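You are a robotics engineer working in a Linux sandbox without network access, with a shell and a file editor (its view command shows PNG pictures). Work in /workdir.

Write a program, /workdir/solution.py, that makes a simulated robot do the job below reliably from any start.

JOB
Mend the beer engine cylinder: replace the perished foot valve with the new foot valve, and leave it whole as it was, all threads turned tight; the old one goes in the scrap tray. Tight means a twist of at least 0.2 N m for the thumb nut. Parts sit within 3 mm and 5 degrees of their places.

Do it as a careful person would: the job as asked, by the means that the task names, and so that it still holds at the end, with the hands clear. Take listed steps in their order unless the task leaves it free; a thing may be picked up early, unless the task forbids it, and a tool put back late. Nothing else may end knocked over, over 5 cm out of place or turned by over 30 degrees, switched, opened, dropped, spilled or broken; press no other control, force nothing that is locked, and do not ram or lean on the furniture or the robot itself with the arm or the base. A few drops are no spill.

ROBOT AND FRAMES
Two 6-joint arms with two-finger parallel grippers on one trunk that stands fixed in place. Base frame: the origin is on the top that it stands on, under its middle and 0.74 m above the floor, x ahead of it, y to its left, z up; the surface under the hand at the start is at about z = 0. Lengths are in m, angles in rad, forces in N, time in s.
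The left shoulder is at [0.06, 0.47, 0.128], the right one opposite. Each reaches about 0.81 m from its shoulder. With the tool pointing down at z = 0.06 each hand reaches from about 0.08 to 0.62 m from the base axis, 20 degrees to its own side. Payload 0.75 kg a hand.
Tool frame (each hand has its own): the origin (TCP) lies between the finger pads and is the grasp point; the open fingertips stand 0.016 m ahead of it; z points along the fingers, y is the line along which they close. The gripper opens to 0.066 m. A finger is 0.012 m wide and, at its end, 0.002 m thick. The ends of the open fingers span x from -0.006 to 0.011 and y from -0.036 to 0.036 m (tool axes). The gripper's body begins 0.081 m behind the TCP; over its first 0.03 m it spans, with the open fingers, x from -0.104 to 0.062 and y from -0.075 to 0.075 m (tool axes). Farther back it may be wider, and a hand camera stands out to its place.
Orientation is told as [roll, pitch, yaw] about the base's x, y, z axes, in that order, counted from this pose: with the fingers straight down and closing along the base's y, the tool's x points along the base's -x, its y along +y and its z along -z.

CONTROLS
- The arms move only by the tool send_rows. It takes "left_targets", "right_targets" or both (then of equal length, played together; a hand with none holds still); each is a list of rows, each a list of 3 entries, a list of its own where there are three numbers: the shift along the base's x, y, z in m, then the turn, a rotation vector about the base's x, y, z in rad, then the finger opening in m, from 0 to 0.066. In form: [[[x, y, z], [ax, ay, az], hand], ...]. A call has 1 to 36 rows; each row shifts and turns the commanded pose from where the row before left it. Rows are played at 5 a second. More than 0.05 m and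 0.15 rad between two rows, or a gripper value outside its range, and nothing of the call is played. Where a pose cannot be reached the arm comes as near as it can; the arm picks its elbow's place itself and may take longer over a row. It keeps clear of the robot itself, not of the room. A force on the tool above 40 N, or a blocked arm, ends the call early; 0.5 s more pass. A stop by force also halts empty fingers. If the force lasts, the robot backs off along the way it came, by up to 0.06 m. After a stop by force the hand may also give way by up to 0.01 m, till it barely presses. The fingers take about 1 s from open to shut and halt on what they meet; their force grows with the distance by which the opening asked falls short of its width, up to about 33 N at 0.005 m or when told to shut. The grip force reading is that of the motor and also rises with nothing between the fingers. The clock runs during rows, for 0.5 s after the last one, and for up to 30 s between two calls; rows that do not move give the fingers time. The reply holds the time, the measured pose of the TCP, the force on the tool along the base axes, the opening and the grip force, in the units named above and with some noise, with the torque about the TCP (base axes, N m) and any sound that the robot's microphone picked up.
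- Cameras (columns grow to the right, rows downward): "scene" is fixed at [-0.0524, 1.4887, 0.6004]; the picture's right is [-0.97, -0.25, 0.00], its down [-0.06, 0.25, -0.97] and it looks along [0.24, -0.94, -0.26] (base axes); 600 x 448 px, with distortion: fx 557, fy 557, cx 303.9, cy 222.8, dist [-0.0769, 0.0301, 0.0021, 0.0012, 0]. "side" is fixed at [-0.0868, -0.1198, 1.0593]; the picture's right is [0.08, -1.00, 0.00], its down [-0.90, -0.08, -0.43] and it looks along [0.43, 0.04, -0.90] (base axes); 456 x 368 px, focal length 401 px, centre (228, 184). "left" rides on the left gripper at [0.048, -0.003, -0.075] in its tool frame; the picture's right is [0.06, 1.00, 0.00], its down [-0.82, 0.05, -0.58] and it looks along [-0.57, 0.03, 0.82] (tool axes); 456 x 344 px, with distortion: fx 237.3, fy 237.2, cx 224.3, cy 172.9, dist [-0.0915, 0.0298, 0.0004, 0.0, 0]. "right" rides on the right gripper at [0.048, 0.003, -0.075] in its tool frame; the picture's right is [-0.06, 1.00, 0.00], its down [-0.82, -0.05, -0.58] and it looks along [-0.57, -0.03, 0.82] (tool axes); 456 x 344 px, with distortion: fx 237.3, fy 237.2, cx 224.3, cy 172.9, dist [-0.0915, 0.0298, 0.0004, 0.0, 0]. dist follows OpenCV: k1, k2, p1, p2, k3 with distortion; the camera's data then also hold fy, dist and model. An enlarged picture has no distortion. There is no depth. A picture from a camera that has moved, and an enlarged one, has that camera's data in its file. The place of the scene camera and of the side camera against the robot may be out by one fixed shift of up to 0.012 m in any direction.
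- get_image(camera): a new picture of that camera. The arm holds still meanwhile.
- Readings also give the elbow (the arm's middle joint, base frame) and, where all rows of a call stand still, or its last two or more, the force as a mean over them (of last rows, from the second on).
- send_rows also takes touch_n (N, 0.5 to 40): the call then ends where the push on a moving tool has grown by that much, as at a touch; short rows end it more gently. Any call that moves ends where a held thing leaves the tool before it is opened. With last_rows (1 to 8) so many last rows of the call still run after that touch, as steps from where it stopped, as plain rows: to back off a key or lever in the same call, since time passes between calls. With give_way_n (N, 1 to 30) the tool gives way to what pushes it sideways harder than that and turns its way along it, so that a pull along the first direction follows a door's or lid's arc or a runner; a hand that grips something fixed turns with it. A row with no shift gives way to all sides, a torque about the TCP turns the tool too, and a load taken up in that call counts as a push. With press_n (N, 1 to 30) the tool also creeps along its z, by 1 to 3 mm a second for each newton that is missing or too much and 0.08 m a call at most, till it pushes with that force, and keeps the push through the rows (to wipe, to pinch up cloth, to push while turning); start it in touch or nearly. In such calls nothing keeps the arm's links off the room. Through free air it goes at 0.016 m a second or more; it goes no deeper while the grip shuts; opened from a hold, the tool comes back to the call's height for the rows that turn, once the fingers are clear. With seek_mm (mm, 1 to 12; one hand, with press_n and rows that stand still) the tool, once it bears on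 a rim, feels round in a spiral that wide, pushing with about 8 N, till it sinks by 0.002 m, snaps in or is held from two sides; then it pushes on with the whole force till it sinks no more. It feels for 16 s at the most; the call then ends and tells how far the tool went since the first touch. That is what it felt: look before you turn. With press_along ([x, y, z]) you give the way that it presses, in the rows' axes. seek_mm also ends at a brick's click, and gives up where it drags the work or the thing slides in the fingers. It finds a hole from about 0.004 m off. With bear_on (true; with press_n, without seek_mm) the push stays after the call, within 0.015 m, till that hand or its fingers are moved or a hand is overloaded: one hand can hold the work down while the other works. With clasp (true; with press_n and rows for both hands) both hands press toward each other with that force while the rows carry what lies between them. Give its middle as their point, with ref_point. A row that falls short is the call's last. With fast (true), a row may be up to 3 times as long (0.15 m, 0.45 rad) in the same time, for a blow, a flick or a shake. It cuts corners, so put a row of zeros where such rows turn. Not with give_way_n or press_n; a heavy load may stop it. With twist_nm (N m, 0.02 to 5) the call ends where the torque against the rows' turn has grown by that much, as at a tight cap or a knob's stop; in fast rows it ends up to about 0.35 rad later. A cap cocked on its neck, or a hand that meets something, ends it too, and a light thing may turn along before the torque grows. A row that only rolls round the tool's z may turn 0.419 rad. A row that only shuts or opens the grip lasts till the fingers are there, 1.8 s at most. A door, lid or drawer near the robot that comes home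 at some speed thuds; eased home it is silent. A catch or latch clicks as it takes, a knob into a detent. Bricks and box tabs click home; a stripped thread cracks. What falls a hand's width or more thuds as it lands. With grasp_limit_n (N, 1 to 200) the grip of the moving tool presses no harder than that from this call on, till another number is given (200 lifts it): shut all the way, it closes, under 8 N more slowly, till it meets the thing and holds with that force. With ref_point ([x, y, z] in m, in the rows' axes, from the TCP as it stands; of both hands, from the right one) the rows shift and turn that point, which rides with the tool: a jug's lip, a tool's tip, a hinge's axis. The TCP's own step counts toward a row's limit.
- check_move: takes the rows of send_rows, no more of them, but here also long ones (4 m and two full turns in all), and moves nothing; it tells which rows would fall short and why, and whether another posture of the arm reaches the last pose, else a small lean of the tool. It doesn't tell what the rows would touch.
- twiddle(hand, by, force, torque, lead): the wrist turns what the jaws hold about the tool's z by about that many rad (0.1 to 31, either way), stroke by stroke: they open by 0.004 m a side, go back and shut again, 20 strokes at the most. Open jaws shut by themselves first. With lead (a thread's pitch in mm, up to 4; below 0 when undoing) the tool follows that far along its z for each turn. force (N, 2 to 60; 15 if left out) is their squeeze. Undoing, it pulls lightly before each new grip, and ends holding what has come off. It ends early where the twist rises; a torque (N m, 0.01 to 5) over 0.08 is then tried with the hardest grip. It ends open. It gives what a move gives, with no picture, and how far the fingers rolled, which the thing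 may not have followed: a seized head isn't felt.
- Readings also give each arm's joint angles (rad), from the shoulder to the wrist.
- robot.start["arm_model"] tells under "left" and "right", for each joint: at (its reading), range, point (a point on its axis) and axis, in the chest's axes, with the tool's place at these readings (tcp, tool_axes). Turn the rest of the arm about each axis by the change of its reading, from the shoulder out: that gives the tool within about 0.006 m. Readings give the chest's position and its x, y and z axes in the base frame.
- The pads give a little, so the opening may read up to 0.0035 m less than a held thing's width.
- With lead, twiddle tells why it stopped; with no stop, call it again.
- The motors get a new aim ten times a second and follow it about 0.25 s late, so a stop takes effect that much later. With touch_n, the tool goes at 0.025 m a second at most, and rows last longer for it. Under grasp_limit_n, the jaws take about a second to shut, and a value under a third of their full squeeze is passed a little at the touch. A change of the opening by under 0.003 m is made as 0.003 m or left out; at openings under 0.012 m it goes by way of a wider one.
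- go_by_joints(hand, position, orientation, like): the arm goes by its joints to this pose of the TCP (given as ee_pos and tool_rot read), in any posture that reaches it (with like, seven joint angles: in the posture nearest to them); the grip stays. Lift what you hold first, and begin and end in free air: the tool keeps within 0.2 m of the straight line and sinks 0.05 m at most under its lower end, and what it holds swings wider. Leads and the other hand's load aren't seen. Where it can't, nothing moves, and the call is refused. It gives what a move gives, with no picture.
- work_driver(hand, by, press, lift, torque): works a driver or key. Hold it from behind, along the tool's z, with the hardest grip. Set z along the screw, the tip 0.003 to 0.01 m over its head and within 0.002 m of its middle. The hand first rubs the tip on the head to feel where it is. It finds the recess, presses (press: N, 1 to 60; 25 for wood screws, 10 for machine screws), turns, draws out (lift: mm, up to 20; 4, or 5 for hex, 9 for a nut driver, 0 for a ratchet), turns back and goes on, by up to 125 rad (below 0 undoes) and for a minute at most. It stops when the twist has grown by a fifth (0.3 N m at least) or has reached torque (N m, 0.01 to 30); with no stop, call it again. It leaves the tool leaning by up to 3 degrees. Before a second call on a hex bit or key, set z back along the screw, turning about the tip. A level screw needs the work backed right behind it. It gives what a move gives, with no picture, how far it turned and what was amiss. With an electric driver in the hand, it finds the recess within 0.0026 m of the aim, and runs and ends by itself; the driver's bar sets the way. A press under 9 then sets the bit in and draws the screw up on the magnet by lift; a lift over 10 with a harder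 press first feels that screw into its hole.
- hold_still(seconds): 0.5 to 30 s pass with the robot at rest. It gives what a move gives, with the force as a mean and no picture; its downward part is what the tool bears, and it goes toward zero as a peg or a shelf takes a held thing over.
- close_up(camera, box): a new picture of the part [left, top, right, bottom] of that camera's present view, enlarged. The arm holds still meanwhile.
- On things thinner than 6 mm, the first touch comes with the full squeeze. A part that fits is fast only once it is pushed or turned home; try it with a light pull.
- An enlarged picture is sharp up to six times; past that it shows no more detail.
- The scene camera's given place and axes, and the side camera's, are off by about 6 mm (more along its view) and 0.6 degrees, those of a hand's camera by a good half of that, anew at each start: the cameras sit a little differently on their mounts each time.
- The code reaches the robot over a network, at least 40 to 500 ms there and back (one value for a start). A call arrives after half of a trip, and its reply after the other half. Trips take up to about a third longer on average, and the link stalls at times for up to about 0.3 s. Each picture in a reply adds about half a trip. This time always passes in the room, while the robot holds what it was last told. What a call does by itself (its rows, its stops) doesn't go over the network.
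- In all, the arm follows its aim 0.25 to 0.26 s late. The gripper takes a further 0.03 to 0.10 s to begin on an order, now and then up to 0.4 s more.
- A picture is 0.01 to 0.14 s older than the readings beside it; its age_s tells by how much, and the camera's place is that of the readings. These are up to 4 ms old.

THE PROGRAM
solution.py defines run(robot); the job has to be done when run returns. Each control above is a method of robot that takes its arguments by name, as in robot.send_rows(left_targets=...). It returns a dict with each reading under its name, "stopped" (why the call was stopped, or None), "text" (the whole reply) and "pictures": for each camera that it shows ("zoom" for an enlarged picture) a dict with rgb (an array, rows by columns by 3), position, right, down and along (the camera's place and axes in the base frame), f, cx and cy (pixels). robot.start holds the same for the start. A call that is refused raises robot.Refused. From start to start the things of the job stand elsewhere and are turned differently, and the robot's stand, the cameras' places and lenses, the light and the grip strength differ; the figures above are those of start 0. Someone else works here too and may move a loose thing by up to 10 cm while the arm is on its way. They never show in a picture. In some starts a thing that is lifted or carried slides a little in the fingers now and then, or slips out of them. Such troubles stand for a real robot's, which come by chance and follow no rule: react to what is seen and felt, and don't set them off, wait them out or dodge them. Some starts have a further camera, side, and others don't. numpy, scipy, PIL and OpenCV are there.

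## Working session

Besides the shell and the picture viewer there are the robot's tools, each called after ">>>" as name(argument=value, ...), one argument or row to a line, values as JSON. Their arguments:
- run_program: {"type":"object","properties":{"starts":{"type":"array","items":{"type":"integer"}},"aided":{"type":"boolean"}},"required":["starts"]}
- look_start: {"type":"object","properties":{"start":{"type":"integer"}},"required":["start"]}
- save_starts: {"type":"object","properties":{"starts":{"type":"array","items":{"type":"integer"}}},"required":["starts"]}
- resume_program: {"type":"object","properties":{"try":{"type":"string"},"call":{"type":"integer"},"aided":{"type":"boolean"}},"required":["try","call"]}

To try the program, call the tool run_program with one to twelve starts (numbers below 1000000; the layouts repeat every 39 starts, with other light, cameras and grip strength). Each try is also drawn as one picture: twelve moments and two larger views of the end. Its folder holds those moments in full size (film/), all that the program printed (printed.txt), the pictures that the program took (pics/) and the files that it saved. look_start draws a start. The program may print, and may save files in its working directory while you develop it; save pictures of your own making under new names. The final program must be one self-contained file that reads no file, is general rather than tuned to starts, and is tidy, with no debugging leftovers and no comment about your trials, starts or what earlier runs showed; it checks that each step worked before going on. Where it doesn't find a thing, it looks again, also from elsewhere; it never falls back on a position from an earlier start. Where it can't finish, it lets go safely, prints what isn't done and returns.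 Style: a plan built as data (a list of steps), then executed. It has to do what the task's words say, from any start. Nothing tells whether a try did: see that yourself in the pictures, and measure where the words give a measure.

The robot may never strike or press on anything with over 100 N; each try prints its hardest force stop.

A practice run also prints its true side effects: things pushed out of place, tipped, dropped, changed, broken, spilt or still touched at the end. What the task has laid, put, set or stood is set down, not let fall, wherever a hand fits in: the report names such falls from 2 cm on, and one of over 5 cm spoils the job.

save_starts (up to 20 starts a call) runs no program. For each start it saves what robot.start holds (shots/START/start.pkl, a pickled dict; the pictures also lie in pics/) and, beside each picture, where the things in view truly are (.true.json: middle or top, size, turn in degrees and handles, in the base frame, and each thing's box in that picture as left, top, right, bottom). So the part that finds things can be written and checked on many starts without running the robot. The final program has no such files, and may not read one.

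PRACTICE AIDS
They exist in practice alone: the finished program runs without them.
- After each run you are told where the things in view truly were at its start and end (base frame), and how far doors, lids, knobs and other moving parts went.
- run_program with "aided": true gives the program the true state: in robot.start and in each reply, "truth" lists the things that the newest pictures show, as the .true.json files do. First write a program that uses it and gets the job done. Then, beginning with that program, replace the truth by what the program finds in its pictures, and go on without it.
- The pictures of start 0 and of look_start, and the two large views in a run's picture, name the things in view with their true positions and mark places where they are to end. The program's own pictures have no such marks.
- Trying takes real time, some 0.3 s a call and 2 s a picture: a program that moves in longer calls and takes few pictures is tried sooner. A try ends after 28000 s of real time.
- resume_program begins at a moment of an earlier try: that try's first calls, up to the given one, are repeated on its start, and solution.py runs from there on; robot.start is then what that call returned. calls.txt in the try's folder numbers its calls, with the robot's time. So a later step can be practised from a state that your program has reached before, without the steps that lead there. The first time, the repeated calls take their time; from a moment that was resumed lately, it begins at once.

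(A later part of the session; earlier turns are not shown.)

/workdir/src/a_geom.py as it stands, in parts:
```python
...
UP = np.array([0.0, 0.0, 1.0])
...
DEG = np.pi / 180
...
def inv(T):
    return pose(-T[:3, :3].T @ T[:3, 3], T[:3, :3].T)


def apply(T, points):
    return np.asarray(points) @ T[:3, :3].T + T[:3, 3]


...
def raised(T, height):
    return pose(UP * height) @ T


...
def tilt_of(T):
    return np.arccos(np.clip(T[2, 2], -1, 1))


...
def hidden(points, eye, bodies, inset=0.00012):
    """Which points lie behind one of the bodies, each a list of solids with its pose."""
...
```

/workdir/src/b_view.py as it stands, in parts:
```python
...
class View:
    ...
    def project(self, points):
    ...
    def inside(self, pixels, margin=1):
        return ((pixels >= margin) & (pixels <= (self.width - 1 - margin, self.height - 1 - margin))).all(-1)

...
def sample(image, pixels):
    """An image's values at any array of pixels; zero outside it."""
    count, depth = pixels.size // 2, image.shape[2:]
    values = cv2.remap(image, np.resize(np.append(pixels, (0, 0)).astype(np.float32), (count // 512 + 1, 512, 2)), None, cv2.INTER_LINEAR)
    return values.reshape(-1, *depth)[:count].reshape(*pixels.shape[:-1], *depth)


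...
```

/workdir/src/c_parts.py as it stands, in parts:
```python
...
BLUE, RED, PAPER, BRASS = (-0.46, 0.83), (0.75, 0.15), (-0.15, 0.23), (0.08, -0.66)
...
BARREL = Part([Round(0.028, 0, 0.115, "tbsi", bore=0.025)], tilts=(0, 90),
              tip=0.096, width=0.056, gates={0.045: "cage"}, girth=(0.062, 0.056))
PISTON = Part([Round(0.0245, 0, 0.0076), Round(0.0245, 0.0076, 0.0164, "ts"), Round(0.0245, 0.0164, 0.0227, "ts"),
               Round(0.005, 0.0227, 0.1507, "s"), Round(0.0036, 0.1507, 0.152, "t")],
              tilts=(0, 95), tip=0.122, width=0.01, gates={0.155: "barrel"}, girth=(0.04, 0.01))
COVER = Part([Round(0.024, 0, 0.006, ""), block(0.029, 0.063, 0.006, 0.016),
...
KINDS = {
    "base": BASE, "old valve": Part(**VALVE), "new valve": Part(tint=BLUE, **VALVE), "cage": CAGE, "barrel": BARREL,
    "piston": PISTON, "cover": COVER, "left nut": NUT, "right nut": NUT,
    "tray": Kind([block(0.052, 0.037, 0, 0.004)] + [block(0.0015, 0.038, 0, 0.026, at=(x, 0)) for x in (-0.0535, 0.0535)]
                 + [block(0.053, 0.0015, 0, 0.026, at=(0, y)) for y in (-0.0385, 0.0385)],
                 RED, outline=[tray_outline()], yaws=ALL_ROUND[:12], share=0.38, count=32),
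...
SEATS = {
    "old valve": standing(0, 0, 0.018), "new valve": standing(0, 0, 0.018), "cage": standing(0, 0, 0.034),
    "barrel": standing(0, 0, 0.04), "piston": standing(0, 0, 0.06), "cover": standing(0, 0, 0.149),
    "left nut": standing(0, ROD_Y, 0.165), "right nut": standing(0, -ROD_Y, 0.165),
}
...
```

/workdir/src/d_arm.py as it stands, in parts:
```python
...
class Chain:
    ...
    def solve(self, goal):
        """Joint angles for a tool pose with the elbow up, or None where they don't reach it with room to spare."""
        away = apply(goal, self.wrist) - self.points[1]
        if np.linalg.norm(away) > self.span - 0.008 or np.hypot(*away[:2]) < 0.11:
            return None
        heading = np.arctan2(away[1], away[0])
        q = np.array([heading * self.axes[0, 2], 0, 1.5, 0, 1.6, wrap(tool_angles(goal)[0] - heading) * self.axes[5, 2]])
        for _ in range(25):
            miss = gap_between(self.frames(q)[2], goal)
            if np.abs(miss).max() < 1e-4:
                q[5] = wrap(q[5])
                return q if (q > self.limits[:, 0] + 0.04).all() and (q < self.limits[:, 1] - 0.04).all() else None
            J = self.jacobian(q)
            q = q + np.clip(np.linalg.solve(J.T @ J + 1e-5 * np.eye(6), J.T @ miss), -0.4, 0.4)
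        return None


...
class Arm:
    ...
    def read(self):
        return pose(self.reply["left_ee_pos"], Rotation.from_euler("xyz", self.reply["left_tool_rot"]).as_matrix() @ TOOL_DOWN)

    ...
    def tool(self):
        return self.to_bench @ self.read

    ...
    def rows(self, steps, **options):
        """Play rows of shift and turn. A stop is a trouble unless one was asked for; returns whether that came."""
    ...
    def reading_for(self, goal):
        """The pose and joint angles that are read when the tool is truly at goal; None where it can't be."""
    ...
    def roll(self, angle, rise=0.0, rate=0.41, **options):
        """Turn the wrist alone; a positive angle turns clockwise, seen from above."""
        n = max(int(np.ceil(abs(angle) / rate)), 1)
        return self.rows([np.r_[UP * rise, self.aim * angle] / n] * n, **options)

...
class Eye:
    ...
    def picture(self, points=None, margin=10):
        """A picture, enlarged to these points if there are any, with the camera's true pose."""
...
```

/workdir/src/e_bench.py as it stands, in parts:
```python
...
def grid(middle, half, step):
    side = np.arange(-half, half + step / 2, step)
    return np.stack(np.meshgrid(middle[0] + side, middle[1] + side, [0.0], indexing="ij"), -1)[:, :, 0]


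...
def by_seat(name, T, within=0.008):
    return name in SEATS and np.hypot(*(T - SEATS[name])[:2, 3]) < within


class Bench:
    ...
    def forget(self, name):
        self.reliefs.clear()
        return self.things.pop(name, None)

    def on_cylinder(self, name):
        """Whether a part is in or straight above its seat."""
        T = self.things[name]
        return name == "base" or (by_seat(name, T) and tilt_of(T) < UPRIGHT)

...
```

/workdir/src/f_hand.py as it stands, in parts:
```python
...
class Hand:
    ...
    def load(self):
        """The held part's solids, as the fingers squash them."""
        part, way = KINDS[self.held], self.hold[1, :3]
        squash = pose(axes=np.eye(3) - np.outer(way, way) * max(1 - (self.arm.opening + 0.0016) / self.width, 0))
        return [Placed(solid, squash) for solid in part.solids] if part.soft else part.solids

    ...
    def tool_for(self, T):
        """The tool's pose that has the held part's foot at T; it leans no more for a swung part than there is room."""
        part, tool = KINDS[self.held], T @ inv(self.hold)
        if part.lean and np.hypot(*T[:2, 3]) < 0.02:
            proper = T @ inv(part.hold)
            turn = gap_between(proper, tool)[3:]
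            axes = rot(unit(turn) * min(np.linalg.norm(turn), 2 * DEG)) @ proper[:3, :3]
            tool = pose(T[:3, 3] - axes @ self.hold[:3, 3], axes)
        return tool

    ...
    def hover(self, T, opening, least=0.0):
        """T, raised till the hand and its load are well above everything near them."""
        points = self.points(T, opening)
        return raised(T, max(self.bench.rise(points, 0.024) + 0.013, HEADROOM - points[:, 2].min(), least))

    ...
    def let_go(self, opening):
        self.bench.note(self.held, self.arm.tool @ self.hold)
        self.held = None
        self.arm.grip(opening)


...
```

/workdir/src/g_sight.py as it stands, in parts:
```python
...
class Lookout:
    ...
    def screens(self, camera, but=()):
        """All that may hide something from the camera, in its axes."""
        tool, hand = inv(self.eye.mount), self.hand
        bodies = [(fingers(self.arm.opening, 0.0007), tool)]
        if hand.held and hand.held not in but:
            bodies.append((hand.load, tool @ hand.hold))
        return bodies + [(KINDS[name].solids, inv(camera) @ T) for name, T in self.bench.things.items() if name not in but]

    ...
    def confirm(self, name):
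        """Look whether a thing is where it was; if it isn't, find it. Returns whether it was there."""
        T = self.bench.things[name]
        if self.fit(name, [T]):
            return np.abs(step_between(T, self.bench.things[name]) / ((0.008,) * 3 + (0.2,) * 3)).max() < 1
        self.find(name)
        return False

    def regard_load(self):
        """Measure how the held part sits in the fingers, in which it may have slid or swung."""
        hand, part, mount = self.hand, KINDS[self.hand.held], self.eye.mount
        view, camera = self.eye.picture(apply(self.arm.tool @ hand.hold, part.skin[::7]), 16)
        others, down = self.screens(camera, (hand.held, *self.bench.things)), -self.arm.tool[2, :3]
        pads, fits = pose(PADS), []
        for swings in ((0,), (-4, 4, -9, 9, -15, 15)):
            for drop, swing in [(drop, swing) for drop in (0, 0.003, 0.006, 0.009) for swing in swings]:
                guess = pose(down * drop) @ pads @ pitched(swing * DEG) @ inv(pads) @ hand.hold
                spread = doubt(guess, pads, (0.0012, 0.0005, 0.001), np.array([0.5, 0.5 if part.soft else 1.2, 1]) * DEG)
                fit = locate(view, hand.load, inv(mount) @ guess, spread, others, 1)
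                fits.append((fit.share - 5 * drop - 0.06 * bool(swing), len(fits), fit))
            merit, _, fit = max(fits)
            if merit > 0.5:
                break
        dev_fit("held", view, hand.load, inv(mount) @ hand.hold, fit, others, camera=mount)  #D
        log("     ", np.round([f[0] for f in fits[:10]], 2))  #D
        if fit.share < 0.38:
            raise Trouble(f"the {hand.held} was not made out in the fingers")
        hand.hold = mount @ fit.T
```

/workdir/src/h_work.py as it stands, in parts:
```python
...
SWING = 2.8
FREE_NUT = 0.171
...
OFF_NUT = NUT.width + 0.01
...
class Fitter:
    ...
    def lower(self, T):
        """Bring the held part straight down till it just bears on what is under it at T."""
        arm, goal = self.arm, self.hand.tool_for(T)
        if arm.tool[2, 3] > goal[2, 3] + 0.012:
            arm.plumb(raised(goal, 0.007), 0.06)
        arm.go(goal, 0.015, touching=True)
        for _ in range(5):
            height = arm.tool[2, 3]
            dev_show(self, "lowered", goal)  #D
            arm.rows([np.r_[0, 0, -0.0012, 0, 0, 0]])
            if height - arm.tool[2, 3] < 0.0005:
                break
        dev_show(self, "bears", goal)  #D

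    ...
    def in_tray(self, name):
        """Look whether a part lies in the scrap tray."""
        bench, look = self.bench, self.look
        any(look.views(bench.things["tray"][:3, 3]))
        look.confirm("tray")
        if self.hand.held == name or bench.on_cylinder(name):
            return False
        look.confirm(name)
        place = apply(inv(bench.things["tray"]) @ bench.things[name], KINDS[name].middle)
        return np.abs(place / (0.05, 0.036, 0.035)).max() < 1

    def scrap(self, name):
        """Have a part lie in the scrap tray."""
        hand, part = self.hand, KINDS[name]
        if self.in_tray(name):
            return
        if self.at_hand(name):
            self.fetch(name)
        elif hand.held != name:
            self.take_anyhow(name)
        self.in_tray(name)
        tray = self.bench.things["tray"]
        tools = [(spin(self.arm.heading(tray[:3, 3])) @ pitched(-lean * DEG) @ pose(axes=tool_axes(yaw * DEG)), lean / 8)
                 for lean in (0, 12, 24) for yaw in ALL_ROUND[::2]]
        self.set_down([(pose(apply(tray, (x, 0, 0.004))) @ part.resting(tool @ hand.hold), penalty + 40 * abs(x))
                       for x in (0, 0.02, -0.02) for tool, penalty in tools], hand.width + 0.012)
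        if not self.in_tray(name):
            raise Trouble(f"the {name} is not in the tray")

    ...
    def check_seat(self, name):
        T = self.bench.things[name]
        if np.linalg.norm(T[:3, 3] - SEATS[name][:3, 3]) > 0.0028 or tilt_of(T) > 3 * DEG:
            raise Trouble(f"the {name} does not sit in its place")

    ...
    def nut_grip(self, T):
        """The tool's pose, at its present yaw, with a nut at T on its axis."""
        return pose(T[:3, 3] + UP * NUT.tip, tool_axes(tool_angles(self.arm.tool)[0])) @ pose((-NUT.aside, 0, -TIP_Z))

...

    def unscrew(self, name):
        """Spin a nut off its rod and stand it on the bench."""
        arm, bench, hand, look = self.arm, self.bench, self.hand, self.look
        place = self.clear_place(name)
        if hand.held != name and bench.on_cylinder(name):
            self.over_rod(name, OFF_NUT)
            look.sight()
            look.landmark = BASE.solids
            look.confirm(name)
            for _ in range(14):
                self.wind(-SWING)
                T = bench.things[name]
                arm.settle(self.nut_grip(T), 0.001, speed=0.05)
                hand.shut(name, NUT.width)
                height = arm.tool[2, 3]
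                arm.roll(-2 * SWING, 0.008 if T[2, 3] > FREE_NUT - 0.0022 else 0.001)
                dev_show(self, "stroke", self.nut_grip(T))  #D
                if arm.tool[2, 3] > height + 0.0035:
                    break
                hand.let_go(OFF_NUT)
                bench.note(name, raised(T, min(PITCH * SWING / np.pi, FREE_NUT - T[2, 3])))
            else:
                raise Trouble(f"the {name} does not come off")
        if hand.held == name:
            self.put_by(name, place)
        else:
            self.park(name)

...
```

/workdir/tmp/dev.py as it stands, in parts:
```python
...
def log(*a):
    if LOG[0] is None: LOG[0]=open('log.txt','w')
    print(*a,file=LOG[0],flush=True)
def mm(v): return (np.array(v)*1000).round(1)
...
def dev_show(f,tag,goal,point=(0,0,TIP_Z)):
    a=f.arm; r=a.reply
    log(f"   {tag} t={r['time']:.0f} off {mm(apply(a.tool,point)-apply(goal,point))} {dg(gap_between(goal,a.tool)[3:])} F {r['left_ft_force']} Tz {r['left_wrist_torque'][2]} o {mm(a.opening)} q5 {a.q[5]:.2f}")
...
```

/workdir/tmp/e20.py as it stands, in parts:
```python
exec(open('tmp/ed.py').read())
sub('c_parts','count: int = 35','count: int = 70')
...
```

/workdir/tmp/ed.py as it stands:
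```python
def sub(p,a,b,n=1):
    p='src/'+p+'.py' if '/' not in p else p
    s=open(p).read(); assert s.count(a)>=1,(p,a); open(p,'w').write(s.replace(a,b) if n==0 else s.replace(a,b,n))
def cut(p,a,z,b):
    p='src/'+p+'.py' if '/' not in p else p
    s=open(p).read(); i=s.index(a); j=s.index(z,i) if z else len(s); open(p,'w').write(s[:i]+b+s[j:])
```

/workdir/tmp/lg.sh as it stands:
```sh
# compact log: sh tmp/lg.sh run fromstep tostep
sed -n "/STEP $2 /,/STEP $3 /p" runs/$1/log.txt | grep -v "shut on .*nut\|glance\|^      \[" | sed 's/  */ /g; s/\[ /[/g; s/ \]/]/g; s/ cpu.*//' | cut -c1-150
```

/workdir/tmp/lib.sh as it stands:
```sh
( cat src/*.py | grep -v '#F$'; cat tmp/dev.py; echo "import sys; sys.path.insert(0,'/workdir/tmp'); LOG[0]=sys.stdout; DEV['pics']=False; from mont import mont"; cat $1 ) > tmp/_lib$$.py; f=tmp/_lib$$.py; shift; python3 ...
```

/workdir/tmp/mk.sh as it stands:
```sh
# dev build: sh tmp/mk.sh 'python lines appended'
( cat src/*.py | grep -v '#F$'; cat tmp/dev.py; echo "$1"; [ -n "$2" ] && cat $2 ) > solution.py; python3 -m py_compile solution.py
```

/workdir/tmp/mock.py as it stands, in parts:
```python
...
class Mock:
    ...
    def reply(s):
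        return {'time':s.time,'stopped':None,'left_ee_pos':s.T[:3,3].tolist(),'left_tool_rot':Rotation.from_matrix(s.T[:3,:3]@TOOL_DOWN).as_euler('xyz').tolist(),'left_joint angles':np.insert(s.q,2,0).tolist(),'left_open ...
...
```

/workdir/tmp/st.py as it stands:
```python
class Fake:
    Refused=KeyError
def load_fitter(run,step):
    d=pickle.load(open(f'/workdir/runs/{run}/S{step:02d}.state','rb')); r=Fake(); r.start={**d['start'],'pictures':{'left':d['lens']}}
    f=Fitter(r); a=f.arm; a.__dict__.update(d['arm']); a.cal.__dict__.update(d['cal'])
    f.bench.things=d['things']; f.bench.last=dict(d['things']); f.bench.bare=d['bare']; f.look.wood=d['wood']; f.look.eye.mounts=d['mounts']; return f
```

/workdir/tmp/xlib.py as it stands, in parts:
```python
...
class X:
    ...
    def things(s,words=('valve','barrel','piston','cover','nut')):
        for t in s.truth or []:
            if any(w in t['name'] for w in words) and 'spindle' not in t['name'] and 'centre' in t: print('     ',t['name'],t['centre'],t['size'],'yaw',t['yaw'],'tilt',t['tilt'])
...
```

```bash
cd /workdir && cat > tmp/e21.py <<'EOF'
exec(open('tmp/ed.py').read())
sub('c_parts','tip=0.122, width=0.01,','tip=0.106, width=0.01, lean=5,')
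sub('c_parts','tip=0.096, width=0.056','tip=0.086, width=0.056')
sub('d_arm','self.span - 0.008','self.span - 0.005')
sub('f_hand','if part.lean and np.hypot(*T[:2, 3]) < 0.02:','if by_seat(self.held, T, 0.02) and apply(SEATS[self.held], part.middle)[2] < 0.05:')
sub('f_hand','it leans no more for a swung part than there is room','down between the rods it can lean only a little')
sub('g_sight','''    def regard_load(self):''','''    def tray_is_empty(self):
        """Whether the scrap tray's floor is red all over."""
        floor = grid((0, 0), 0.05, 0.001)[:, 16:-16].reshape(-1, 3) + UP * 0.004
        floor = apply(self.bench.things["tray"], floor)
        view, camera = self.eye.picture(floor)
        seen = apply(inv(camera), floor)
        pixels = view.project(seen[~hidden(seen, np.zeros(3), self.screens(camera, ("old valve",)))])
        redness = (sample(view.tint, pixels[view.inside(pixels)]) - self.wood) @ RED / np.dot(RED, RED)
        log("   not red", (redness < 0.35).sum(), len(redness))  #D
        return (redness < 0.35).sum() < 120

    def regard_load(self):''')
cut('h_work','''        if self.hand.held == name or bench.on_cylinder(name):
            return False''','    def scrap','''        if self.hand.held == name or bench.on_cylinder(name):
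            return False
        if not look.tray_is_empty():
            return True
        look.confirm(name)
        place = apply(inv(bench.things["tray"]) @ bench.things[name], KINDS[name].middle)
        return np.abs(place / (0.05, 0.036, 0.035)).max() < 1

''')
cut('h_work','''                height = arm.tool[2, 3]
                arm.roll(-2 * SWING''','''                hand.let_go(OFF_NUT)''','''                arm.roll(-2 * SWING, 0.0015)
                dev_show(self, "stroke", self.nut_grip(T))  #D
                if T[2, 3] > FREE_NUT - 0.0015 and self.comes_up():
                    break
''')
sub('h_work','''    def unscrew(self''','''    def comes_up(self):
        """Pull lightly on what is in the fingers; returns whether it follows."""
        arm = self.arm
        height, force = arm.tool[2, 3], arm.reply["left_ft_force"][2]
        for _ in range(5):
            arm.rows([np.r_[UP * 0.004, 0, 0, 0]])
            log("   pull", mm(arm.tool[2, 3] - height), arm.reply["left_ft_force"][2] - force)  #D
            if arm.reply["left_ft_force"][2] < force - 10:
                break
            if arm.tool[2, 3] > height + 0.003:
                return True
        return False

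    def unscrew(self''')
EOF
python3 tmp/e21.py; cat > tmp/t36.py <<'EOF'
exec(open('tmp/st.py').read())
import glob
f=load_fitter('033_start27',5); x0=f.arm.cal.x.copy()
for name in ('piston','barrel'):
    f.bench.forget(name); part=KINDS[name]; f.hand.held,f.hand.hold,f.hand.width=name,part.hold,part.width
    top=f.hand.hover(SEATS[name]@inv(part.hold),part.width); ms=[]
    for s in sorted(glob.glob('runs/03[0-3]*/S02.state')):
        f.arm.cal.x=np.r_[pickle.load(open(s,'rb'))['cal']['x'][:18],x0[18:]]
        ms.append(max([h for h in range(-30,70,2) if f.arm.reading_for(raised(top,h/1e3))[1] is not None] or [-99]))
    print(name,mm(top[:3,3]),sorted(ms))
EOF
sh tmp/lib.sh tmp/t36.py; sh tmp/lg.sh 033_start28 12 13 | grep -v choose | head -50
```

```text
piston [  0.   -0.6 311.1] [26, 26, 26, 28, 28, 28, 28, 28, 30, 30, 30, 30, 30, 30, 30, 30, 30, 30, 30, 30, 30, 30, 30, 30, 32, 32, 32]
barrel [  0.  -2. 291.] [28, 28, 30, 30, 32, 32, 32, 32, 32, 32, 32, 32, 32, 32, 32, 32, 32, 32, 34, 34, 34, 34, 34, 34, 34, 34, 36]
STEP 12 put back the piston t=554 call 414
 [075_piston] share 0.70 n 254 d [-0.4 0.4 -0.2] [0.1 -0.1 0.] at [246.2 243.2 -1.5] tilt 0.2 yaw 60.2
 grip at t=564 off [-0.5 0.3 0.7] [-0.1 -0.1 0.1] F [0.5, -0.8, 1.1] Tz 0.02 o 39.9 q5 -0.37
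 shut on piston: 9.0
 [076_held] share 0.62 n 198 d [-0.4 0.1 0.1] [0. 0.1 0.] at [1.3 0.3 137.7] tilt 179.8 yaw 90.0
 [077_held] share 0.64 n 200 d [-0.1 0.1 0.3] [-0. 0. 0.] at [1.2 0.4 137.9] tilt 179.7 yaw 90.0
 [078_sight] share 0.69 n 188 d [-0.1 -0.3 0.6] [-0.1 0. -0.1] 
 gate 0.155 try 0 t=577 off [-0.3 0. 0.9] [0. -0.4 -0.] F [2.6, -3.4, 1.0] Tz 0.03 o 9.0 q5 -0.55
 in? t=578 off [-0.2 -0.4 -2.8] [-0. -0.1 -0.1] F [0.6, -0.5, 0.2] Tz 0.02 o 9.0 q5 -0.56
 in? t=579 off [-0.8 0.7 -6.8] [0.2 0.3 -0.] F [2.5, -3.8, 1.9] Tz 0.05 o 9.0 q5 -0.56
 lowered t=583 off [1.2 -0.2 -0.8] [0.2 0.1 -0.1] F [0.3, -1.4, -0.4] Tz 0.02 o 9.0 q5 -0.56
 lowered t=584 off [1.3 -0.3 -1.3] [0.2 0.1 -0.1] F [-0.7, 0.4, 2.3] Tz 0.05 o 9.0 q5 -0.56
 bears t=585 off [1.5 -0.6 -1.4] [0.1 -0.1 -0.1] F [-0.7, -0.3, 5.4] Tz 0.07 o 9.0 q5 -0.56
 [079_sight] share 0.72 n 166 d [-0.2 -0.3 0.2] [-0.1 -0.1 -0.] 
 [080_piston] share 0.75 n 83 d [-0.8 -0.4 -1.7] [-0. 0.1 -0.] at [0.9 -0.8 56.9] tilt 0.1 yaw -0.1
TROUBLE the piston does not sit in its place t 588.4 call 443 at [2. -1.7 244.9] ['seat:1696', 'check_seat:1701']
 [081_sight] share 0.71 n 160 d [-0.1 -0.1 0.1] [-0.1 -0. -0.] 
 [082_piston] share 0.79 n 87 d [-0.1 0.2 0.2] [0.1 0.1 0.] at [0.8 -0.5 57.1] tilt 0.1 yaw 0.0
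 grip at t=596 off [0.5 0.5 -1.2] [-0.1 0.2 0.2] F [-2.5, 2.1, -2.1] Tz 0.05 o 39.9 q5 -0.56
 shut on piston: 9.0
 [083_held] share 0.62 n 201 d [-0. -0.5 -1.1] [0.3 0.3 0.] at [1.8 0.1 135.2] tilt 179.6 yaw 90.1
 [084_held] share 0.66 n 202 d [-0.1 0. -0.6] [-0. -0.2 0.] at [1.7 0.2 134.6] tilt 179.9 yaw 90.1
 [085_sight] share 0.70 n 237 d [0.7 -0.2 -0.2] [-0.1 0.1 -0.1] 
 gate 0.155 try 0 t=613 off [-0.6 1.8 -3.2] [0.3 0.6 0.1] F [-0.3, 0.2, -0.6] Tz 0.05 o 9.0 q5 -0.56
 in? t=614 off [1.4 0.6 -4.8] [-0.3 -0. 0.3] F [1.9, -2.9, 1.5] Tz -0.01 o 9.0 q5 -0.56
 in? t=615 off [0.4 -0.7 -8.5] [0. -0.1 -0.2] F [0.4, 0.1, 0.6] Tz -0.09 o 9.0 q5 -0.56
 lowered t=619 off [-0.3 -0.2 -1.2] [0.1 0.2 -0.1] F [-0.8, -1.3, 5.7] Tz 0.0 o 9.0 q5 -0.56
 bears t=620 off [-0.3 -0.3 -1.2] [0.1 0.2 -0.1] F [0.8, -1.1, 5.8] Tz 0.02 o 9.0 q5 -0.56
 [086_sight] share 0.71 n 164 d [-0.3 -0.3 -0.1] [-0. -0.1 -0.] 
 [087_piston] share 0.75 n 84 d [0.3 -0.3 -1.3] [-0.1 -0.2 -0.] at [-0.3 -0.5 57.5] tilt 0.1 yaw -0.1
STEP 13 put back the cover t=624 call 479
```

```bash
cd /workdir && python3 - <<'EOF'
exec(open('tmp/ed.py').read())
sub('h_work','''        if np.linalg.norm(T[:3, 3] - SEATS[name][:3, 3]) > 0.0028 or tilt_of(T) > 3 * DEG:''','''        if not by_seat(name, T, 0.0028) or T[2, 3] > SEATS[name][2, 3] + 0.0025 or tilt_of(T) > 3 * DEG:''')
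EOF
sh tmp/mk.sh 'LAST=99'
```

```text
(no output)
```

>>> run_program(
  starts=[22,27,29,31,32,33,34,35],
)

```text
start 22: the program ran to its end; ended at 1173 s after 690 calls; force stops 0; side effects: none; picture: runs/034_start22/film.png
truly, at the start (base frame, m): foot valve middle [0.263, 0.333, 0.017], turned -117.0 degrees; valve cage middle [0.241, 0.198, 0.047], turned -87.0 degrees; steel barrel middle [0.241, 0.198, 0.097], turned -87.0 degrees; piston middle [0.241, 0.198, 0.136], turned -87.0 degrees; top cover middle [0.241, 0.198, 0.165], turned -87.0 degrees; thumb nut middle [0.238, 0.248, 0.172], turned -87.0 degrees; thumb nut middle [0.243, 0.149, 0.172], turned -87.0 degrees; scrap tray top [0.31, -0.014, 0.004], turned -70.0 degrees; tasting glass middle [0.324, -0.604, 0.035], turned 93.0 degrees; tasting glass middle [0.236, -0.608, 0.035], turned 93.0 degrees; tasting glass middle [0.412, -0.6, 0.035], turned 93.0 degrees; red miniature middle [0.415, -0.685, 0.053], turned -87.0 degrees; valve spindle middle [0.333, -0.198, 0.043], turned 93.0 degrees; coil spring middle [0.275, -0.2, 0.037], turned 93.0 degrees; leaflet middle [0.569, 0.202, 0.133], turned -87.0 degrees; leaflet middle [0.582, -0.307, 0.133], turned -87.0 degrees
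truly, at the end (base frame, m): foot valve middle [0.241, 0.199, 0.035], turned 159.0 degrees; valve cage middle [0.24, 0.199, 0.047], turned -88.0 degrees; steel barrel middle [0.24, 0.199, 0.097], turned -120.0 degrees; piston middle [0.241, 0.199, 0.136], turned -103.0 degrees; top cover middle [0.241, 0.199, 0.165], turned -87.0 degrees; thumb nut middle [0.238, 0.248, 0.172], turned 7.0 degrees; thumb nut middle [0.243, 0.149, 0.172], turned -11.0 degrees; perished foot valve middle [0.311, -0.013, 0.021], turned -96.0 degrees; scrap tray top [0.31, -0.014, 0.004], turned -70.0 degrees; tasting glass middle [0.324, -0.604, 0.035], turned 93.0 degrees; tasting glass middle [0.236, -0.608, 0.035], turned 93.0 degrees; tasting glass middle [0.412, -0.6, 0.035], turned 93.0 degrees; red miniature middle [0.415, -0.685, 0.053], turned -87.0 degrees; valve spindle middle [0.333, -0.198, 0.043], turned 93.0 degrees; coil spring middle [0.275, -0.2, 0.037], turned 93.0 degrees; leaflet middle [0.582, -0.307, 0.133], turned -87.0 degrees
The cylinder is whole again with its new valve, and the old one is in the scrap tray.

start 27: the program ran to its end; ended at 2289 s after 1072 calls; force stops 0; side effects: none; picture: runs/034_start27/film.png
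truly, at the start (base frame, m): foot valve middle [0.453, 0.148, 0.017], turned 60.0 degrees; valve cage middle [0.329, 0.123, 0.047], turned -95.0 degrees; steel barrel middle [0.329, 0.123, 0.097], turned -95.0 degrees; piston middle [0.329, 0.123, 0.136], turned -95.0 degrees; top cover middle [0.329, 0.123, 0.165], turned -95.0 degrees; thumb nut middle [0.334, 0.173, 0.172], turned -95.0 degrees; thumb nut middle [0.324, 0.074, 0.172], turned -95.0 degrees; scrap tray top [0.415, -0.048, 0.004], turned 80.0 degrees; valve spindle middle [0.367, -0.282, 0.043], turned 85.0 degrees; coil spring middle [0.309, -0.276, 0.037], turned 85.0 degrees; tasting glass middle [0.302, -0.683, 0.035], turned 85.0 degrees; tasting glass middle [0.215, -0.674, 0.035], turned 85.0 degrees; tasting glass middle [0.39, -0.691, 0.035], turned 85.0 degrees; leaflet middle [0.598, -0.424, 0.133], turned -95.0 degrees; sealing ring middle [0.314, -0.219, 0.033], turned 85.0 degrees; measure badge middle [0.372, -0.226, 0.022], turned -95.0 degrees
truly, at the end (base frame, m): foot valve middle [0.328, 0.124, 0.035], turned 33.0 degrees; valve cage middle [0.329, 0.125, 0.047], turned -95.0 degrees; steel barrel middle [0.329, 0.125, 0.097], turned -125.0 degrees; piston middle [0.329, 0.125, 0.136], turned -90.0 degrees; top cover middle [0.329, 0.124, 0.165], turned -96.0 degrees; thumb nut middle [0.334, 0.173, 0.172], turned 94.0 degrees; thumb nut middle [0.324, 0.074, 0.172], turned -60.0 degrees; perished foot valve middle [0.404, -0.01, 0.018], turned 176.0 degrees; scrap tray top [0.416, -0.049, 0.004], turned 80.0 degrees; valve spindle middle [0.367, -0.282, 0.043], turned 85.0 degrees; coil spring middle [0.309, -0.276, 0.037], turned 85.0 degrees; tasting glass middle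 [0.302, -0.683, 0.035], turned 85.0 degrees; tasting glass middle [0.215, -0.674, 0.035], turned 85.0 degrees; tasting glass middle [0.39, -0.691, 0.035], turned 85.0 degrees; leaflet middle [0.598, -0.424, 0.133], turned -95.0 degrees; sealing ring middle [0.314, -0.219, 0.033], turned 85.0 degrees
Trouble while trying to put the perished valve in the scrap tray: the fingers did not get the old valve
Trouble while trying to run the left nut down: the hand has no room at the left nut
Trouble while trying to make sure that the perished valve is in the scrap tray: not found: old valve
Trouble while trying to make sure that the perished valve is in the scrap tray: not found: old valve
The cylinder is whole again with its new valve, and the old one is in the scrap tray.

start 29: the program ran to its end; ended at 1294 s after 856 calls; force stops 0; side effects: none; picture: runs/034_start29/film.png
truly, at the start (base frame, m): foot valve middle [0.506, 0.175, 0.017], turned 126.0 degrees; valve cage middle [0.338, 0.147, 0.047], turned -97.0 degrees; steel barrel middle [0.338, 0.147, 0.097], turned -97.0 degrees; piston middle [0.338, 0.147, 0.136], turned -97.0 degrees; top cover middle [0.338, 0.147, 0.165], turned -97.0 degrees; thumb nut middle [0.344, 0.197, 0.172], turned -97.0 degrees; thumb nut middle [0.332, 0.098, 0.172], turned -97.0 degrees; scrap tray top [0.356, -0.058, 0.004], turned -120.0 degrees; leaflet middle [0.592, -0.407, 0.133], turned -97.0 degrees; tasting glass middle [0.376, -0.668, 0.035], turned 83.0 degrees; valve spindle middle [0.364, -0.259, 0.043], turned 83.0 degrees; tasting glass middle [0.289, -0.657, 0.035], turned 83.0 degrees; coil spring middle [0.307, -0.252, 0.037], turned 83.0 degrees; tasting glass middle [0.201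, -0.647, 0.035], turned 83.0 degrees; measure badge middle [0.371, -0.203, 0.022], turned -97.0 degrees; red miniature middle [0.365, -0.752, 0.053], turned -97.0 degrees
truly, at the end (base frame, m): foot valve middle [0.338, 0.148, 0.035], turned 96.0 degrees; valve cage middle [0.338, 0.148, 0.047], turned -97.0 degrees; steel barrel middle [0.338, 0.149, 0.097], turned -146.0 degrees; piston middle [0.338, 0.148, 0.136], turned -97.0 degrees; top cover middle [0.338, 0.148, 0.165], turned -98.0 degrees; thumb nut middle [0.344, 0.197, 0.172], turned 65.0 degrees; thumb nut middle [0.332, 0.098, 0.172], turned -12.0 degrees; perished foot valve middle [0.353, -0.045, 0.016], turned -107.0 degrees; scrap tray top [0.356, -0.058, 0.004], turned -120.0 degrees; leaflet middle [0.592, -0.407, 0.133], turned -97.0 degrees; tasting glass middle [0.376, -0.668, 0.035], turned 83.0 degrees; valve spindle middle [0.364, -0.259, 0.043], turned 83.0 degrees; tasting glass middle [0.289, -0.657, 0.035], turned 83.0 degrees; coil spring middle [0.307, -0.252, 0.037], turned 83.0 degrees; tasting glass middle [0.201, -0.647, 0.035], turned 83.0 degrees; measure badge middle [0.371, -0.203, 0.022], turned -97.0 degrees
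Trouble while trying to put back the barrel: the arm was stopped (stopped in row 3 (left hand): the held thing left the tool; the commanded pose is now the measured one)
Trouble while trying to put back the cover: the arm was stopped (stopped in row 3 (left hand): the held thing left the tool; the commanded pose is now the measured one)
The cylinder is whole again with its new valve, and the old one is in the scrap tray.

start 31: the program ran to its end; ended at 1063 s after 691 calls; force stops 0; side effects: none; picture: runs/034_start31/film.png
truly, at the start (base frame, m): foot valve middle [0.315, 0.052, 0.017], turned 6.0 degrees; steel barrel middle [0.282, 0.214, 0.097], turned -83.0 degrees; piston middle [0.282, 0.214, 0.136], turned -83.0 degrees; top cover middle [0.282, 0.214, 0.165], turned -83.0 degrees; thumb nut middle [0.276, 0.263, 0.172], turned -83.0 degrees; thumb nut middle [0.288, 0.164, 0.172], turned -83.0 degrees; scrap tray top [0.465, 0.013, 0.004], turned -116.0 degrees; tasting glass middle [0.337, -0.59, 0.035], turned 97.0 degrees; tasting glass middle [0.424, -0.58, 0.035], turned 97.0 degrees; tasting glass middle [0.512, -0.57, 0.035], turned 97.0 degrees; red miniature middle [0.521, -0.654, 0.053], turned -83.0 degrees; coil spring middle [0.346, -0.181, 0.037], turned 97.0 degrees; valve spindle middle [0.403, -0.175, 0.043], turned 97.0 degrees; leaflet middle [0.583, 0.33, 0.133], turned -87.0 degrees; blue miniature middle [0.528, -0.72, 0.053], turned -83.0 degrees
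truly, at the end (base frame, m): foot valve middle [0.282, 0.215, 0.035], turned 21.0 degrees; valve cage middle [0.282, 0.215, 0.047], turned -84.0 degrees; steel barrel middle [0.282, 0.215, 0.097], turned -114.0 degrees; piston middle [0.282, 0.215, 0.136], turned -83.0 degrees; top cover middle [0.281, 0.214, 0.165], turned -83.0 degrees; thumb nut middle [0.276, 0.263, 0.172], turned 36.0 degrees; thumb nut middle [0.288, 0.164, 0.172], turned 1.0 degrees; perished foot valve middle [0.471, 0.047, 0.018], turned 75.0 degrees; scrap tray top [0.463, 0.011, 0.004], turned -116.0 degrees; tasting glass middle [0.337, -0.59, 0.035], turned 97.0 degrees; tasting glass middle [0.424, -0.58, 0.035], turned 97.0 degrees; tasting glass middle [0.512, -0.57, 0.035], turned 97.0 degrees; leaflet middle [0.583, 0.33, 0.133], turned -87.0 degrees; red miniature middle [0.521, -0.654, 0.053], turned -83.0 degrees; coil spring middle [0.346, -0.181, 0.037], turned 97.0 degrees; valve spindle middle [0.403, -0.175, 0.043], turned 97.0 degrees
The cylinder is whole again with its new valve, and the old one is in the scrap tray.

start 32: the program ran to its end; ended at 980 s after 754 calls; force stops 0; side effects: none; picture: runs/034_start32/film.png
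truly, at the start (base frame, m): foot valve middle [0.416, 0.128, 0.017], turned -167.0 degrees; steel barrel middle [0.294, 0.166, 0.097], turned -96.0 degrees; piston middle [0.294, 0.166, 0.136], turned -96.0 degrees; top cover middle [0.294, 0.166, 0.165], turned -96.0 degrees; thumb nut middle [0.299, 0.216, 0.172], turned -96.0 degrees; thumb nut middle [0.289, 0.117, 0.172], turned -96.0 degrees; scrap tray top [0.385, 0.007, 0.004], turned -128.0 degrees; leaflet middle [0.561, -0.382, 0.133], turned -96.0 degrees; tasting glass middle [0.352, -0.648, 0.035], turned 84.0 degrees; tasting glass middle [0.264, -0.64, 0.035], turned 84.0 degrees; valve spindle middle [0.33, -0.239, 0.043], turned 84.0 degrees; red miniature middle [0.342, -0.733, 0.053], turned -96.0 degrees; coil spring middle [0.272, -0.233, 0.037], turned 84.0 degrees; tasting glass middle [0.176, -0.631, 0.035], turned 84.0 degrees; measure badge middle [0.336, -0.183, 0.022], turned -96.0 degrees; sealing ring middle [0.278, -0.176, 0.033], turned 84.0 degrees
truly, at the end (base frame, m): foot valve middle [0.294, 0.167, 0.035], turned -179.0 degrees; valve cage middle [0.295, 0.167, 0.047], turned 162.0 degrees; steel barrel middle [0.295, 0.167, 0.097], turned -125.0 degrees; piston middle [0.294, 0.167, 0.136], turned -96.0 degrees; top cover middle [0.294, 0.167, 0.165], turned -96.0 degrees; thumb nut middle [0.299, 0.216, 0.172], turned 31.0 degrees; thumb nut middle [0.289, 0.117, 0.172], turned -38.0 degrees; perished foot valve middle [0.388, 0.005, 0.021], turned -28.0 degrees; scrap tray top [0.385, 0.006, 0.004], turned -128.0 degrees; leaflet middle [0.561, -0.382, 0.133], turned -96.0 degrees; tasting glass middle [0.352, -0.648, 0.035], turned 84.0 degrees; tasting glass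 middle [0.264, -0.64, 0.035], turned 84.0 degrees; valve spindle middle [0.33, -0.239, 0.043], turned 84.0 degrees; red miniature middle [0.342, -0.733, 0.053], turned -96.0 degrees; coil spring middle [0.272, -0.233, 0.037], turned 84.0 degrees; tasting glass middle [0.176, -0.631, 0.035], turned 84.0 degrees
The cylinder is whole again with its new valve, and the old one is in the scrap tray.

start 33: the program ran to its end; ended at 1093 s after 803 calls; force stops 0; side effects: none; picture: runs/034_start33/film.png
truly, at the start (base frame, m): foot valve middle [0.427, 0.125, 0.017], turned -92.0 degrees; valve cage middle [0.309, 0.14, 0.047], turned -92.0 degrees; steel barrel middle [0.309, 0.14, 0.097], turned -92.0 degrees; piston middle [0.309, 0.14, 0.136], turned -92.0 degrees; top cover middle [0.309, 0.14, 0.165], turned -92.0 degrees; thumb nut middle [0.311, 0.19, 0.172], turned -92.0 degrees; thumb nut middle [0.307, 0.09, 0.172], turned -92.0 degrees; scrap tray top [0.313, 0.291, 0.004], turned -7.0 degrees; scrap tray middle [0.313, 0.291, 0.013], turned -7.0 degrees; coil spring middle [0.312, -0.26, 0.037], turned 88.0 degrees; valve spindle middle [0.37, -0.262, 0.043], turned 88.0 degrees; tasting glass middle [0.329, -0.666, 0.035], turned 88.0 degrees; tasting glass middle [0.241, -0.663, 0.035], turned 88.0 degrees; tasting glass middle [0.417, -0.669, 0.035], turned 88.0 degrees; leaflet middle [0.61, -0.39, 0.133], turned -92.0 degrees; sealing ring middle [0.314, -0.202, 0.033], turned 88.0 degrees
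truly, at the end (base frame, m): foot valve middle [0.308, 0.14, 0.035], turned -108.0 degrees; valve cage middle [0.309, 0.14, 0.047], turned -77.0 degrees; steel barrel middle [0.309, 0.14, 0.097], turned -91.0 degrees; piston middle [0.309, 0.14, 0.136], turned -107.0 degrees; top cover middle [0.309, 0.14, 0.165], turned -92.0 degrees; thumb nut middle [0.311, 0.19, 0.172], turned 29.0 degrees; thumb nut middle [0.307, 0.09, 0.172], turned 88.0 degrees; perished foot valve middle [0.315, 0.29, 0.021], turned -9.0 degrees; scrap tray top [0.313, 0.291, 0.004], turned -7.0 degrees; scrap tray middle [0.313, 0.291, 0.013], turned -7.0 degrees; coil spring middle [0.312, -0.26, 0.037], turned 88.0 degrees; valve spindle middle [0.37, -0.262, 0.043], turned 88.0 degrees; tasting glass middle [0.329, -0.666, 0.035], turned 88.0 degrees; tasting glass middle [0.241, -0.663, 0.035], turned 88.0 degrees; tasting glass middle [0.417, -0.669, 0.035], turned 88.0 degrees; leaflet middle [0.61, -0.39, 0.133], turned -92.0 degrees
The cylinder is whole again with its new valve, and the old one is in the scrap tray.

start 34: the program ran to its end; ended at 1054 s after 780 calls; force stops 0; side effects: none; picture: runs/034_start34/film.png
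truly, at the start (base frame, m): foot valve middle [0.366, 0.312, 0.017], turned -97.0 degrees; valve cage middle [0.3, 0.179, 0.047], turned -86.0 degrees; steel barrel middle [0.3, 0.179, 0.097], turned -86.0 degrees; piston middle [0.3, 0.179, 0.136], turned -86.0 degrees; top cover middle [0.3, 0.179, 0.165], turned -86.0 degrees; thumb nut middle [0.296, 0.229, 0.172], turned -86.0 degrees; thumb nut middle [0.304, 0.129, 0.172], turned -86.0 degrees; scrap tray top [0.448, 0.008, 0.004], turned -91.0 degrees; tasting glass middle [0.321, -0.627, 0.035], turned 94.0 degrees; tasting glass middle [0.409, -0.62, 0.035], turned 94.0 degrees; tasting glass middle [0.497, -0.613, 0.035], turned 94.0 degrees; coil spring middle [0.347, -0.218, 0.037], turned 94.0 degrees; valve spindle middle [0.405, -0.214, 0.043], turned 94.0 degrees; red miniature middle [0.502, -0.698, 0.053], turned -86.0 degrees; sealing ring middle [0.343, -0.161, 0.033], turned 94.0 degrees; measure badge middle [0.401, -0.158, 0.022], turned -86.0 degrees
truly, at the end (base frame, m): foot valve middle [0.3, 0.18, 0.035], turned -142.0 degrees; valve cage middle [0.299, 0.18, 0.047], turned -86.0 degrees; steel barrel middle [0.299, 0.18, 0.097], turned -85.0 degrees; piston middle [0.299, 0.18, 0.136], turned -97.0 degrees; top cover middle [0.299, 0.18, 0.166], turned -86.0 degrees; thumb nut middle [0.296, 0.229, 0.171], turned 168.0 degrees; thumb nut middle [0.304, 0.129, 0.176], turned -74.0 degrees; perished foot valve middle [0.439, 0.016, 0.016], turned -71.0 degrees; scrap tray top [0.449, 0.008, 0.004], turned -91.0 degrees; tasting glass middle [0.321, -0.627, 0.035], turned 94.0 degrees; tasting glass middle [0.409, -0.62, 0.035], turned 94.0 degrees; tasting glass middle [0.497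, -0.613, 0.035], turned 94.0 degrees; coil spring middle [0.347, -0.218, 0.037], turned 94.0 degrees; valve spindle middle [0.405, -0.214, 0.043], turned 94.0 degrees; red miniature middle [0.502, -0.698, 0.053], turned -86.0 degrees; sealing ring middle [0.343, -0.161, 0.033], turned 94.0 degrees
Trouble while trying to take off the right nut: the arm was stopped (stopped in row 14 (left hand): the held thing left the tool; the commanded pose is now the measured one)
Trouble while trying to tighten the nuts: the fingers did not get the right nut
The cylinder is whole again with its new valve, and the old one is in the scrap tray.

start 35: the program ran to its end; ended at 1090 s after 726 calls; force stops 0; side effects: none; picture: runs/034_start35/film.png
truly, at the start (base frame, m): foot valve middle [0.158, 0.286, 0.017], turned 107.0 degrees; steel barrel middle [0.279, 0.226, 0.097], turned -88.0 degrees; piston middle [0.279, 0.226, 0.136], turned -88.0 degrees; top cover middle [0.279, 0.226, 0.165], turned -88.0 degrees; thumb nut middle [0.277, 0.276, 0.172], turned -88.0 degrees; thumb nut middle [0.281, 0.176, 0.172], turned -88.0 degrees; scrap tray top [0.225, 0.048, 0.004], turned -172.0 degrees; tasting glass middle [0.265, -0.58, 0.035], turned 92.0 degrees; tasting glass middle [0.353, -0.577, 0.035], turned 92.0 degrees; leaflet middle [0.563, 0.342, 0.133], turned -84.0 degrees; tasting glass middle [0.441, -0.574, 0.035], turned 92.0 degrees; coil spring middle [0.309, -0.174, 0.037], turned 92.0 degrees; valve spindle middle [0.367, -0.172, 0.043], turned 92.0 degrees; leaflet middle [0.615, -0.284, 0.133], turned -88.0 degrees
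truly, at the end (base frame, m): foot valve middle [0.28, 0.226, 0.035], turned 117.0 degrees; steel barrel middle [0.279, 0.226, 0.097], turned -88.0 degrees; piston middle [0.279, 0.226, 0.136], turned -88.0 degrees; top cover middle [0.279, 0.226, 0.165], turned -88.0 degrees; thumb nut middle [0.277, 0.276, 0.172], turned -47.0 degrees; thumb nut middle [0.281, 0.176, 0.172], turned -1.0 degrees; perished foot valve middle [0.226, 0.045, 0.021], turned -99.0 degrees; scrap tray top [0.225, 0.048, 0.004], turned -172.0 degrees; tasting glass middle [0.265, -0.58, 0.035], turned 92.0 degrees; tasting glass middle [0.353, -0.577, 0.035], turned 92.0 degrees; tasting glass middle [0.441, -0.574, 0.035], turned 92.0 degrees; leaflet middle [0.563, 0.342, 0.133], turned -84.0 degrees; coil spring middle [0.309, -0.174, 0.037], turned 92.0 degrees; valve spindle middle [0.367, -0.172, 0.043], turned 92.0 degrees; leaflet middle [0.615, -0.284, 0.133], turned -88.0 degrees
The cylinder is whole again with its new valve, and the old one is in the scrap tray.
```

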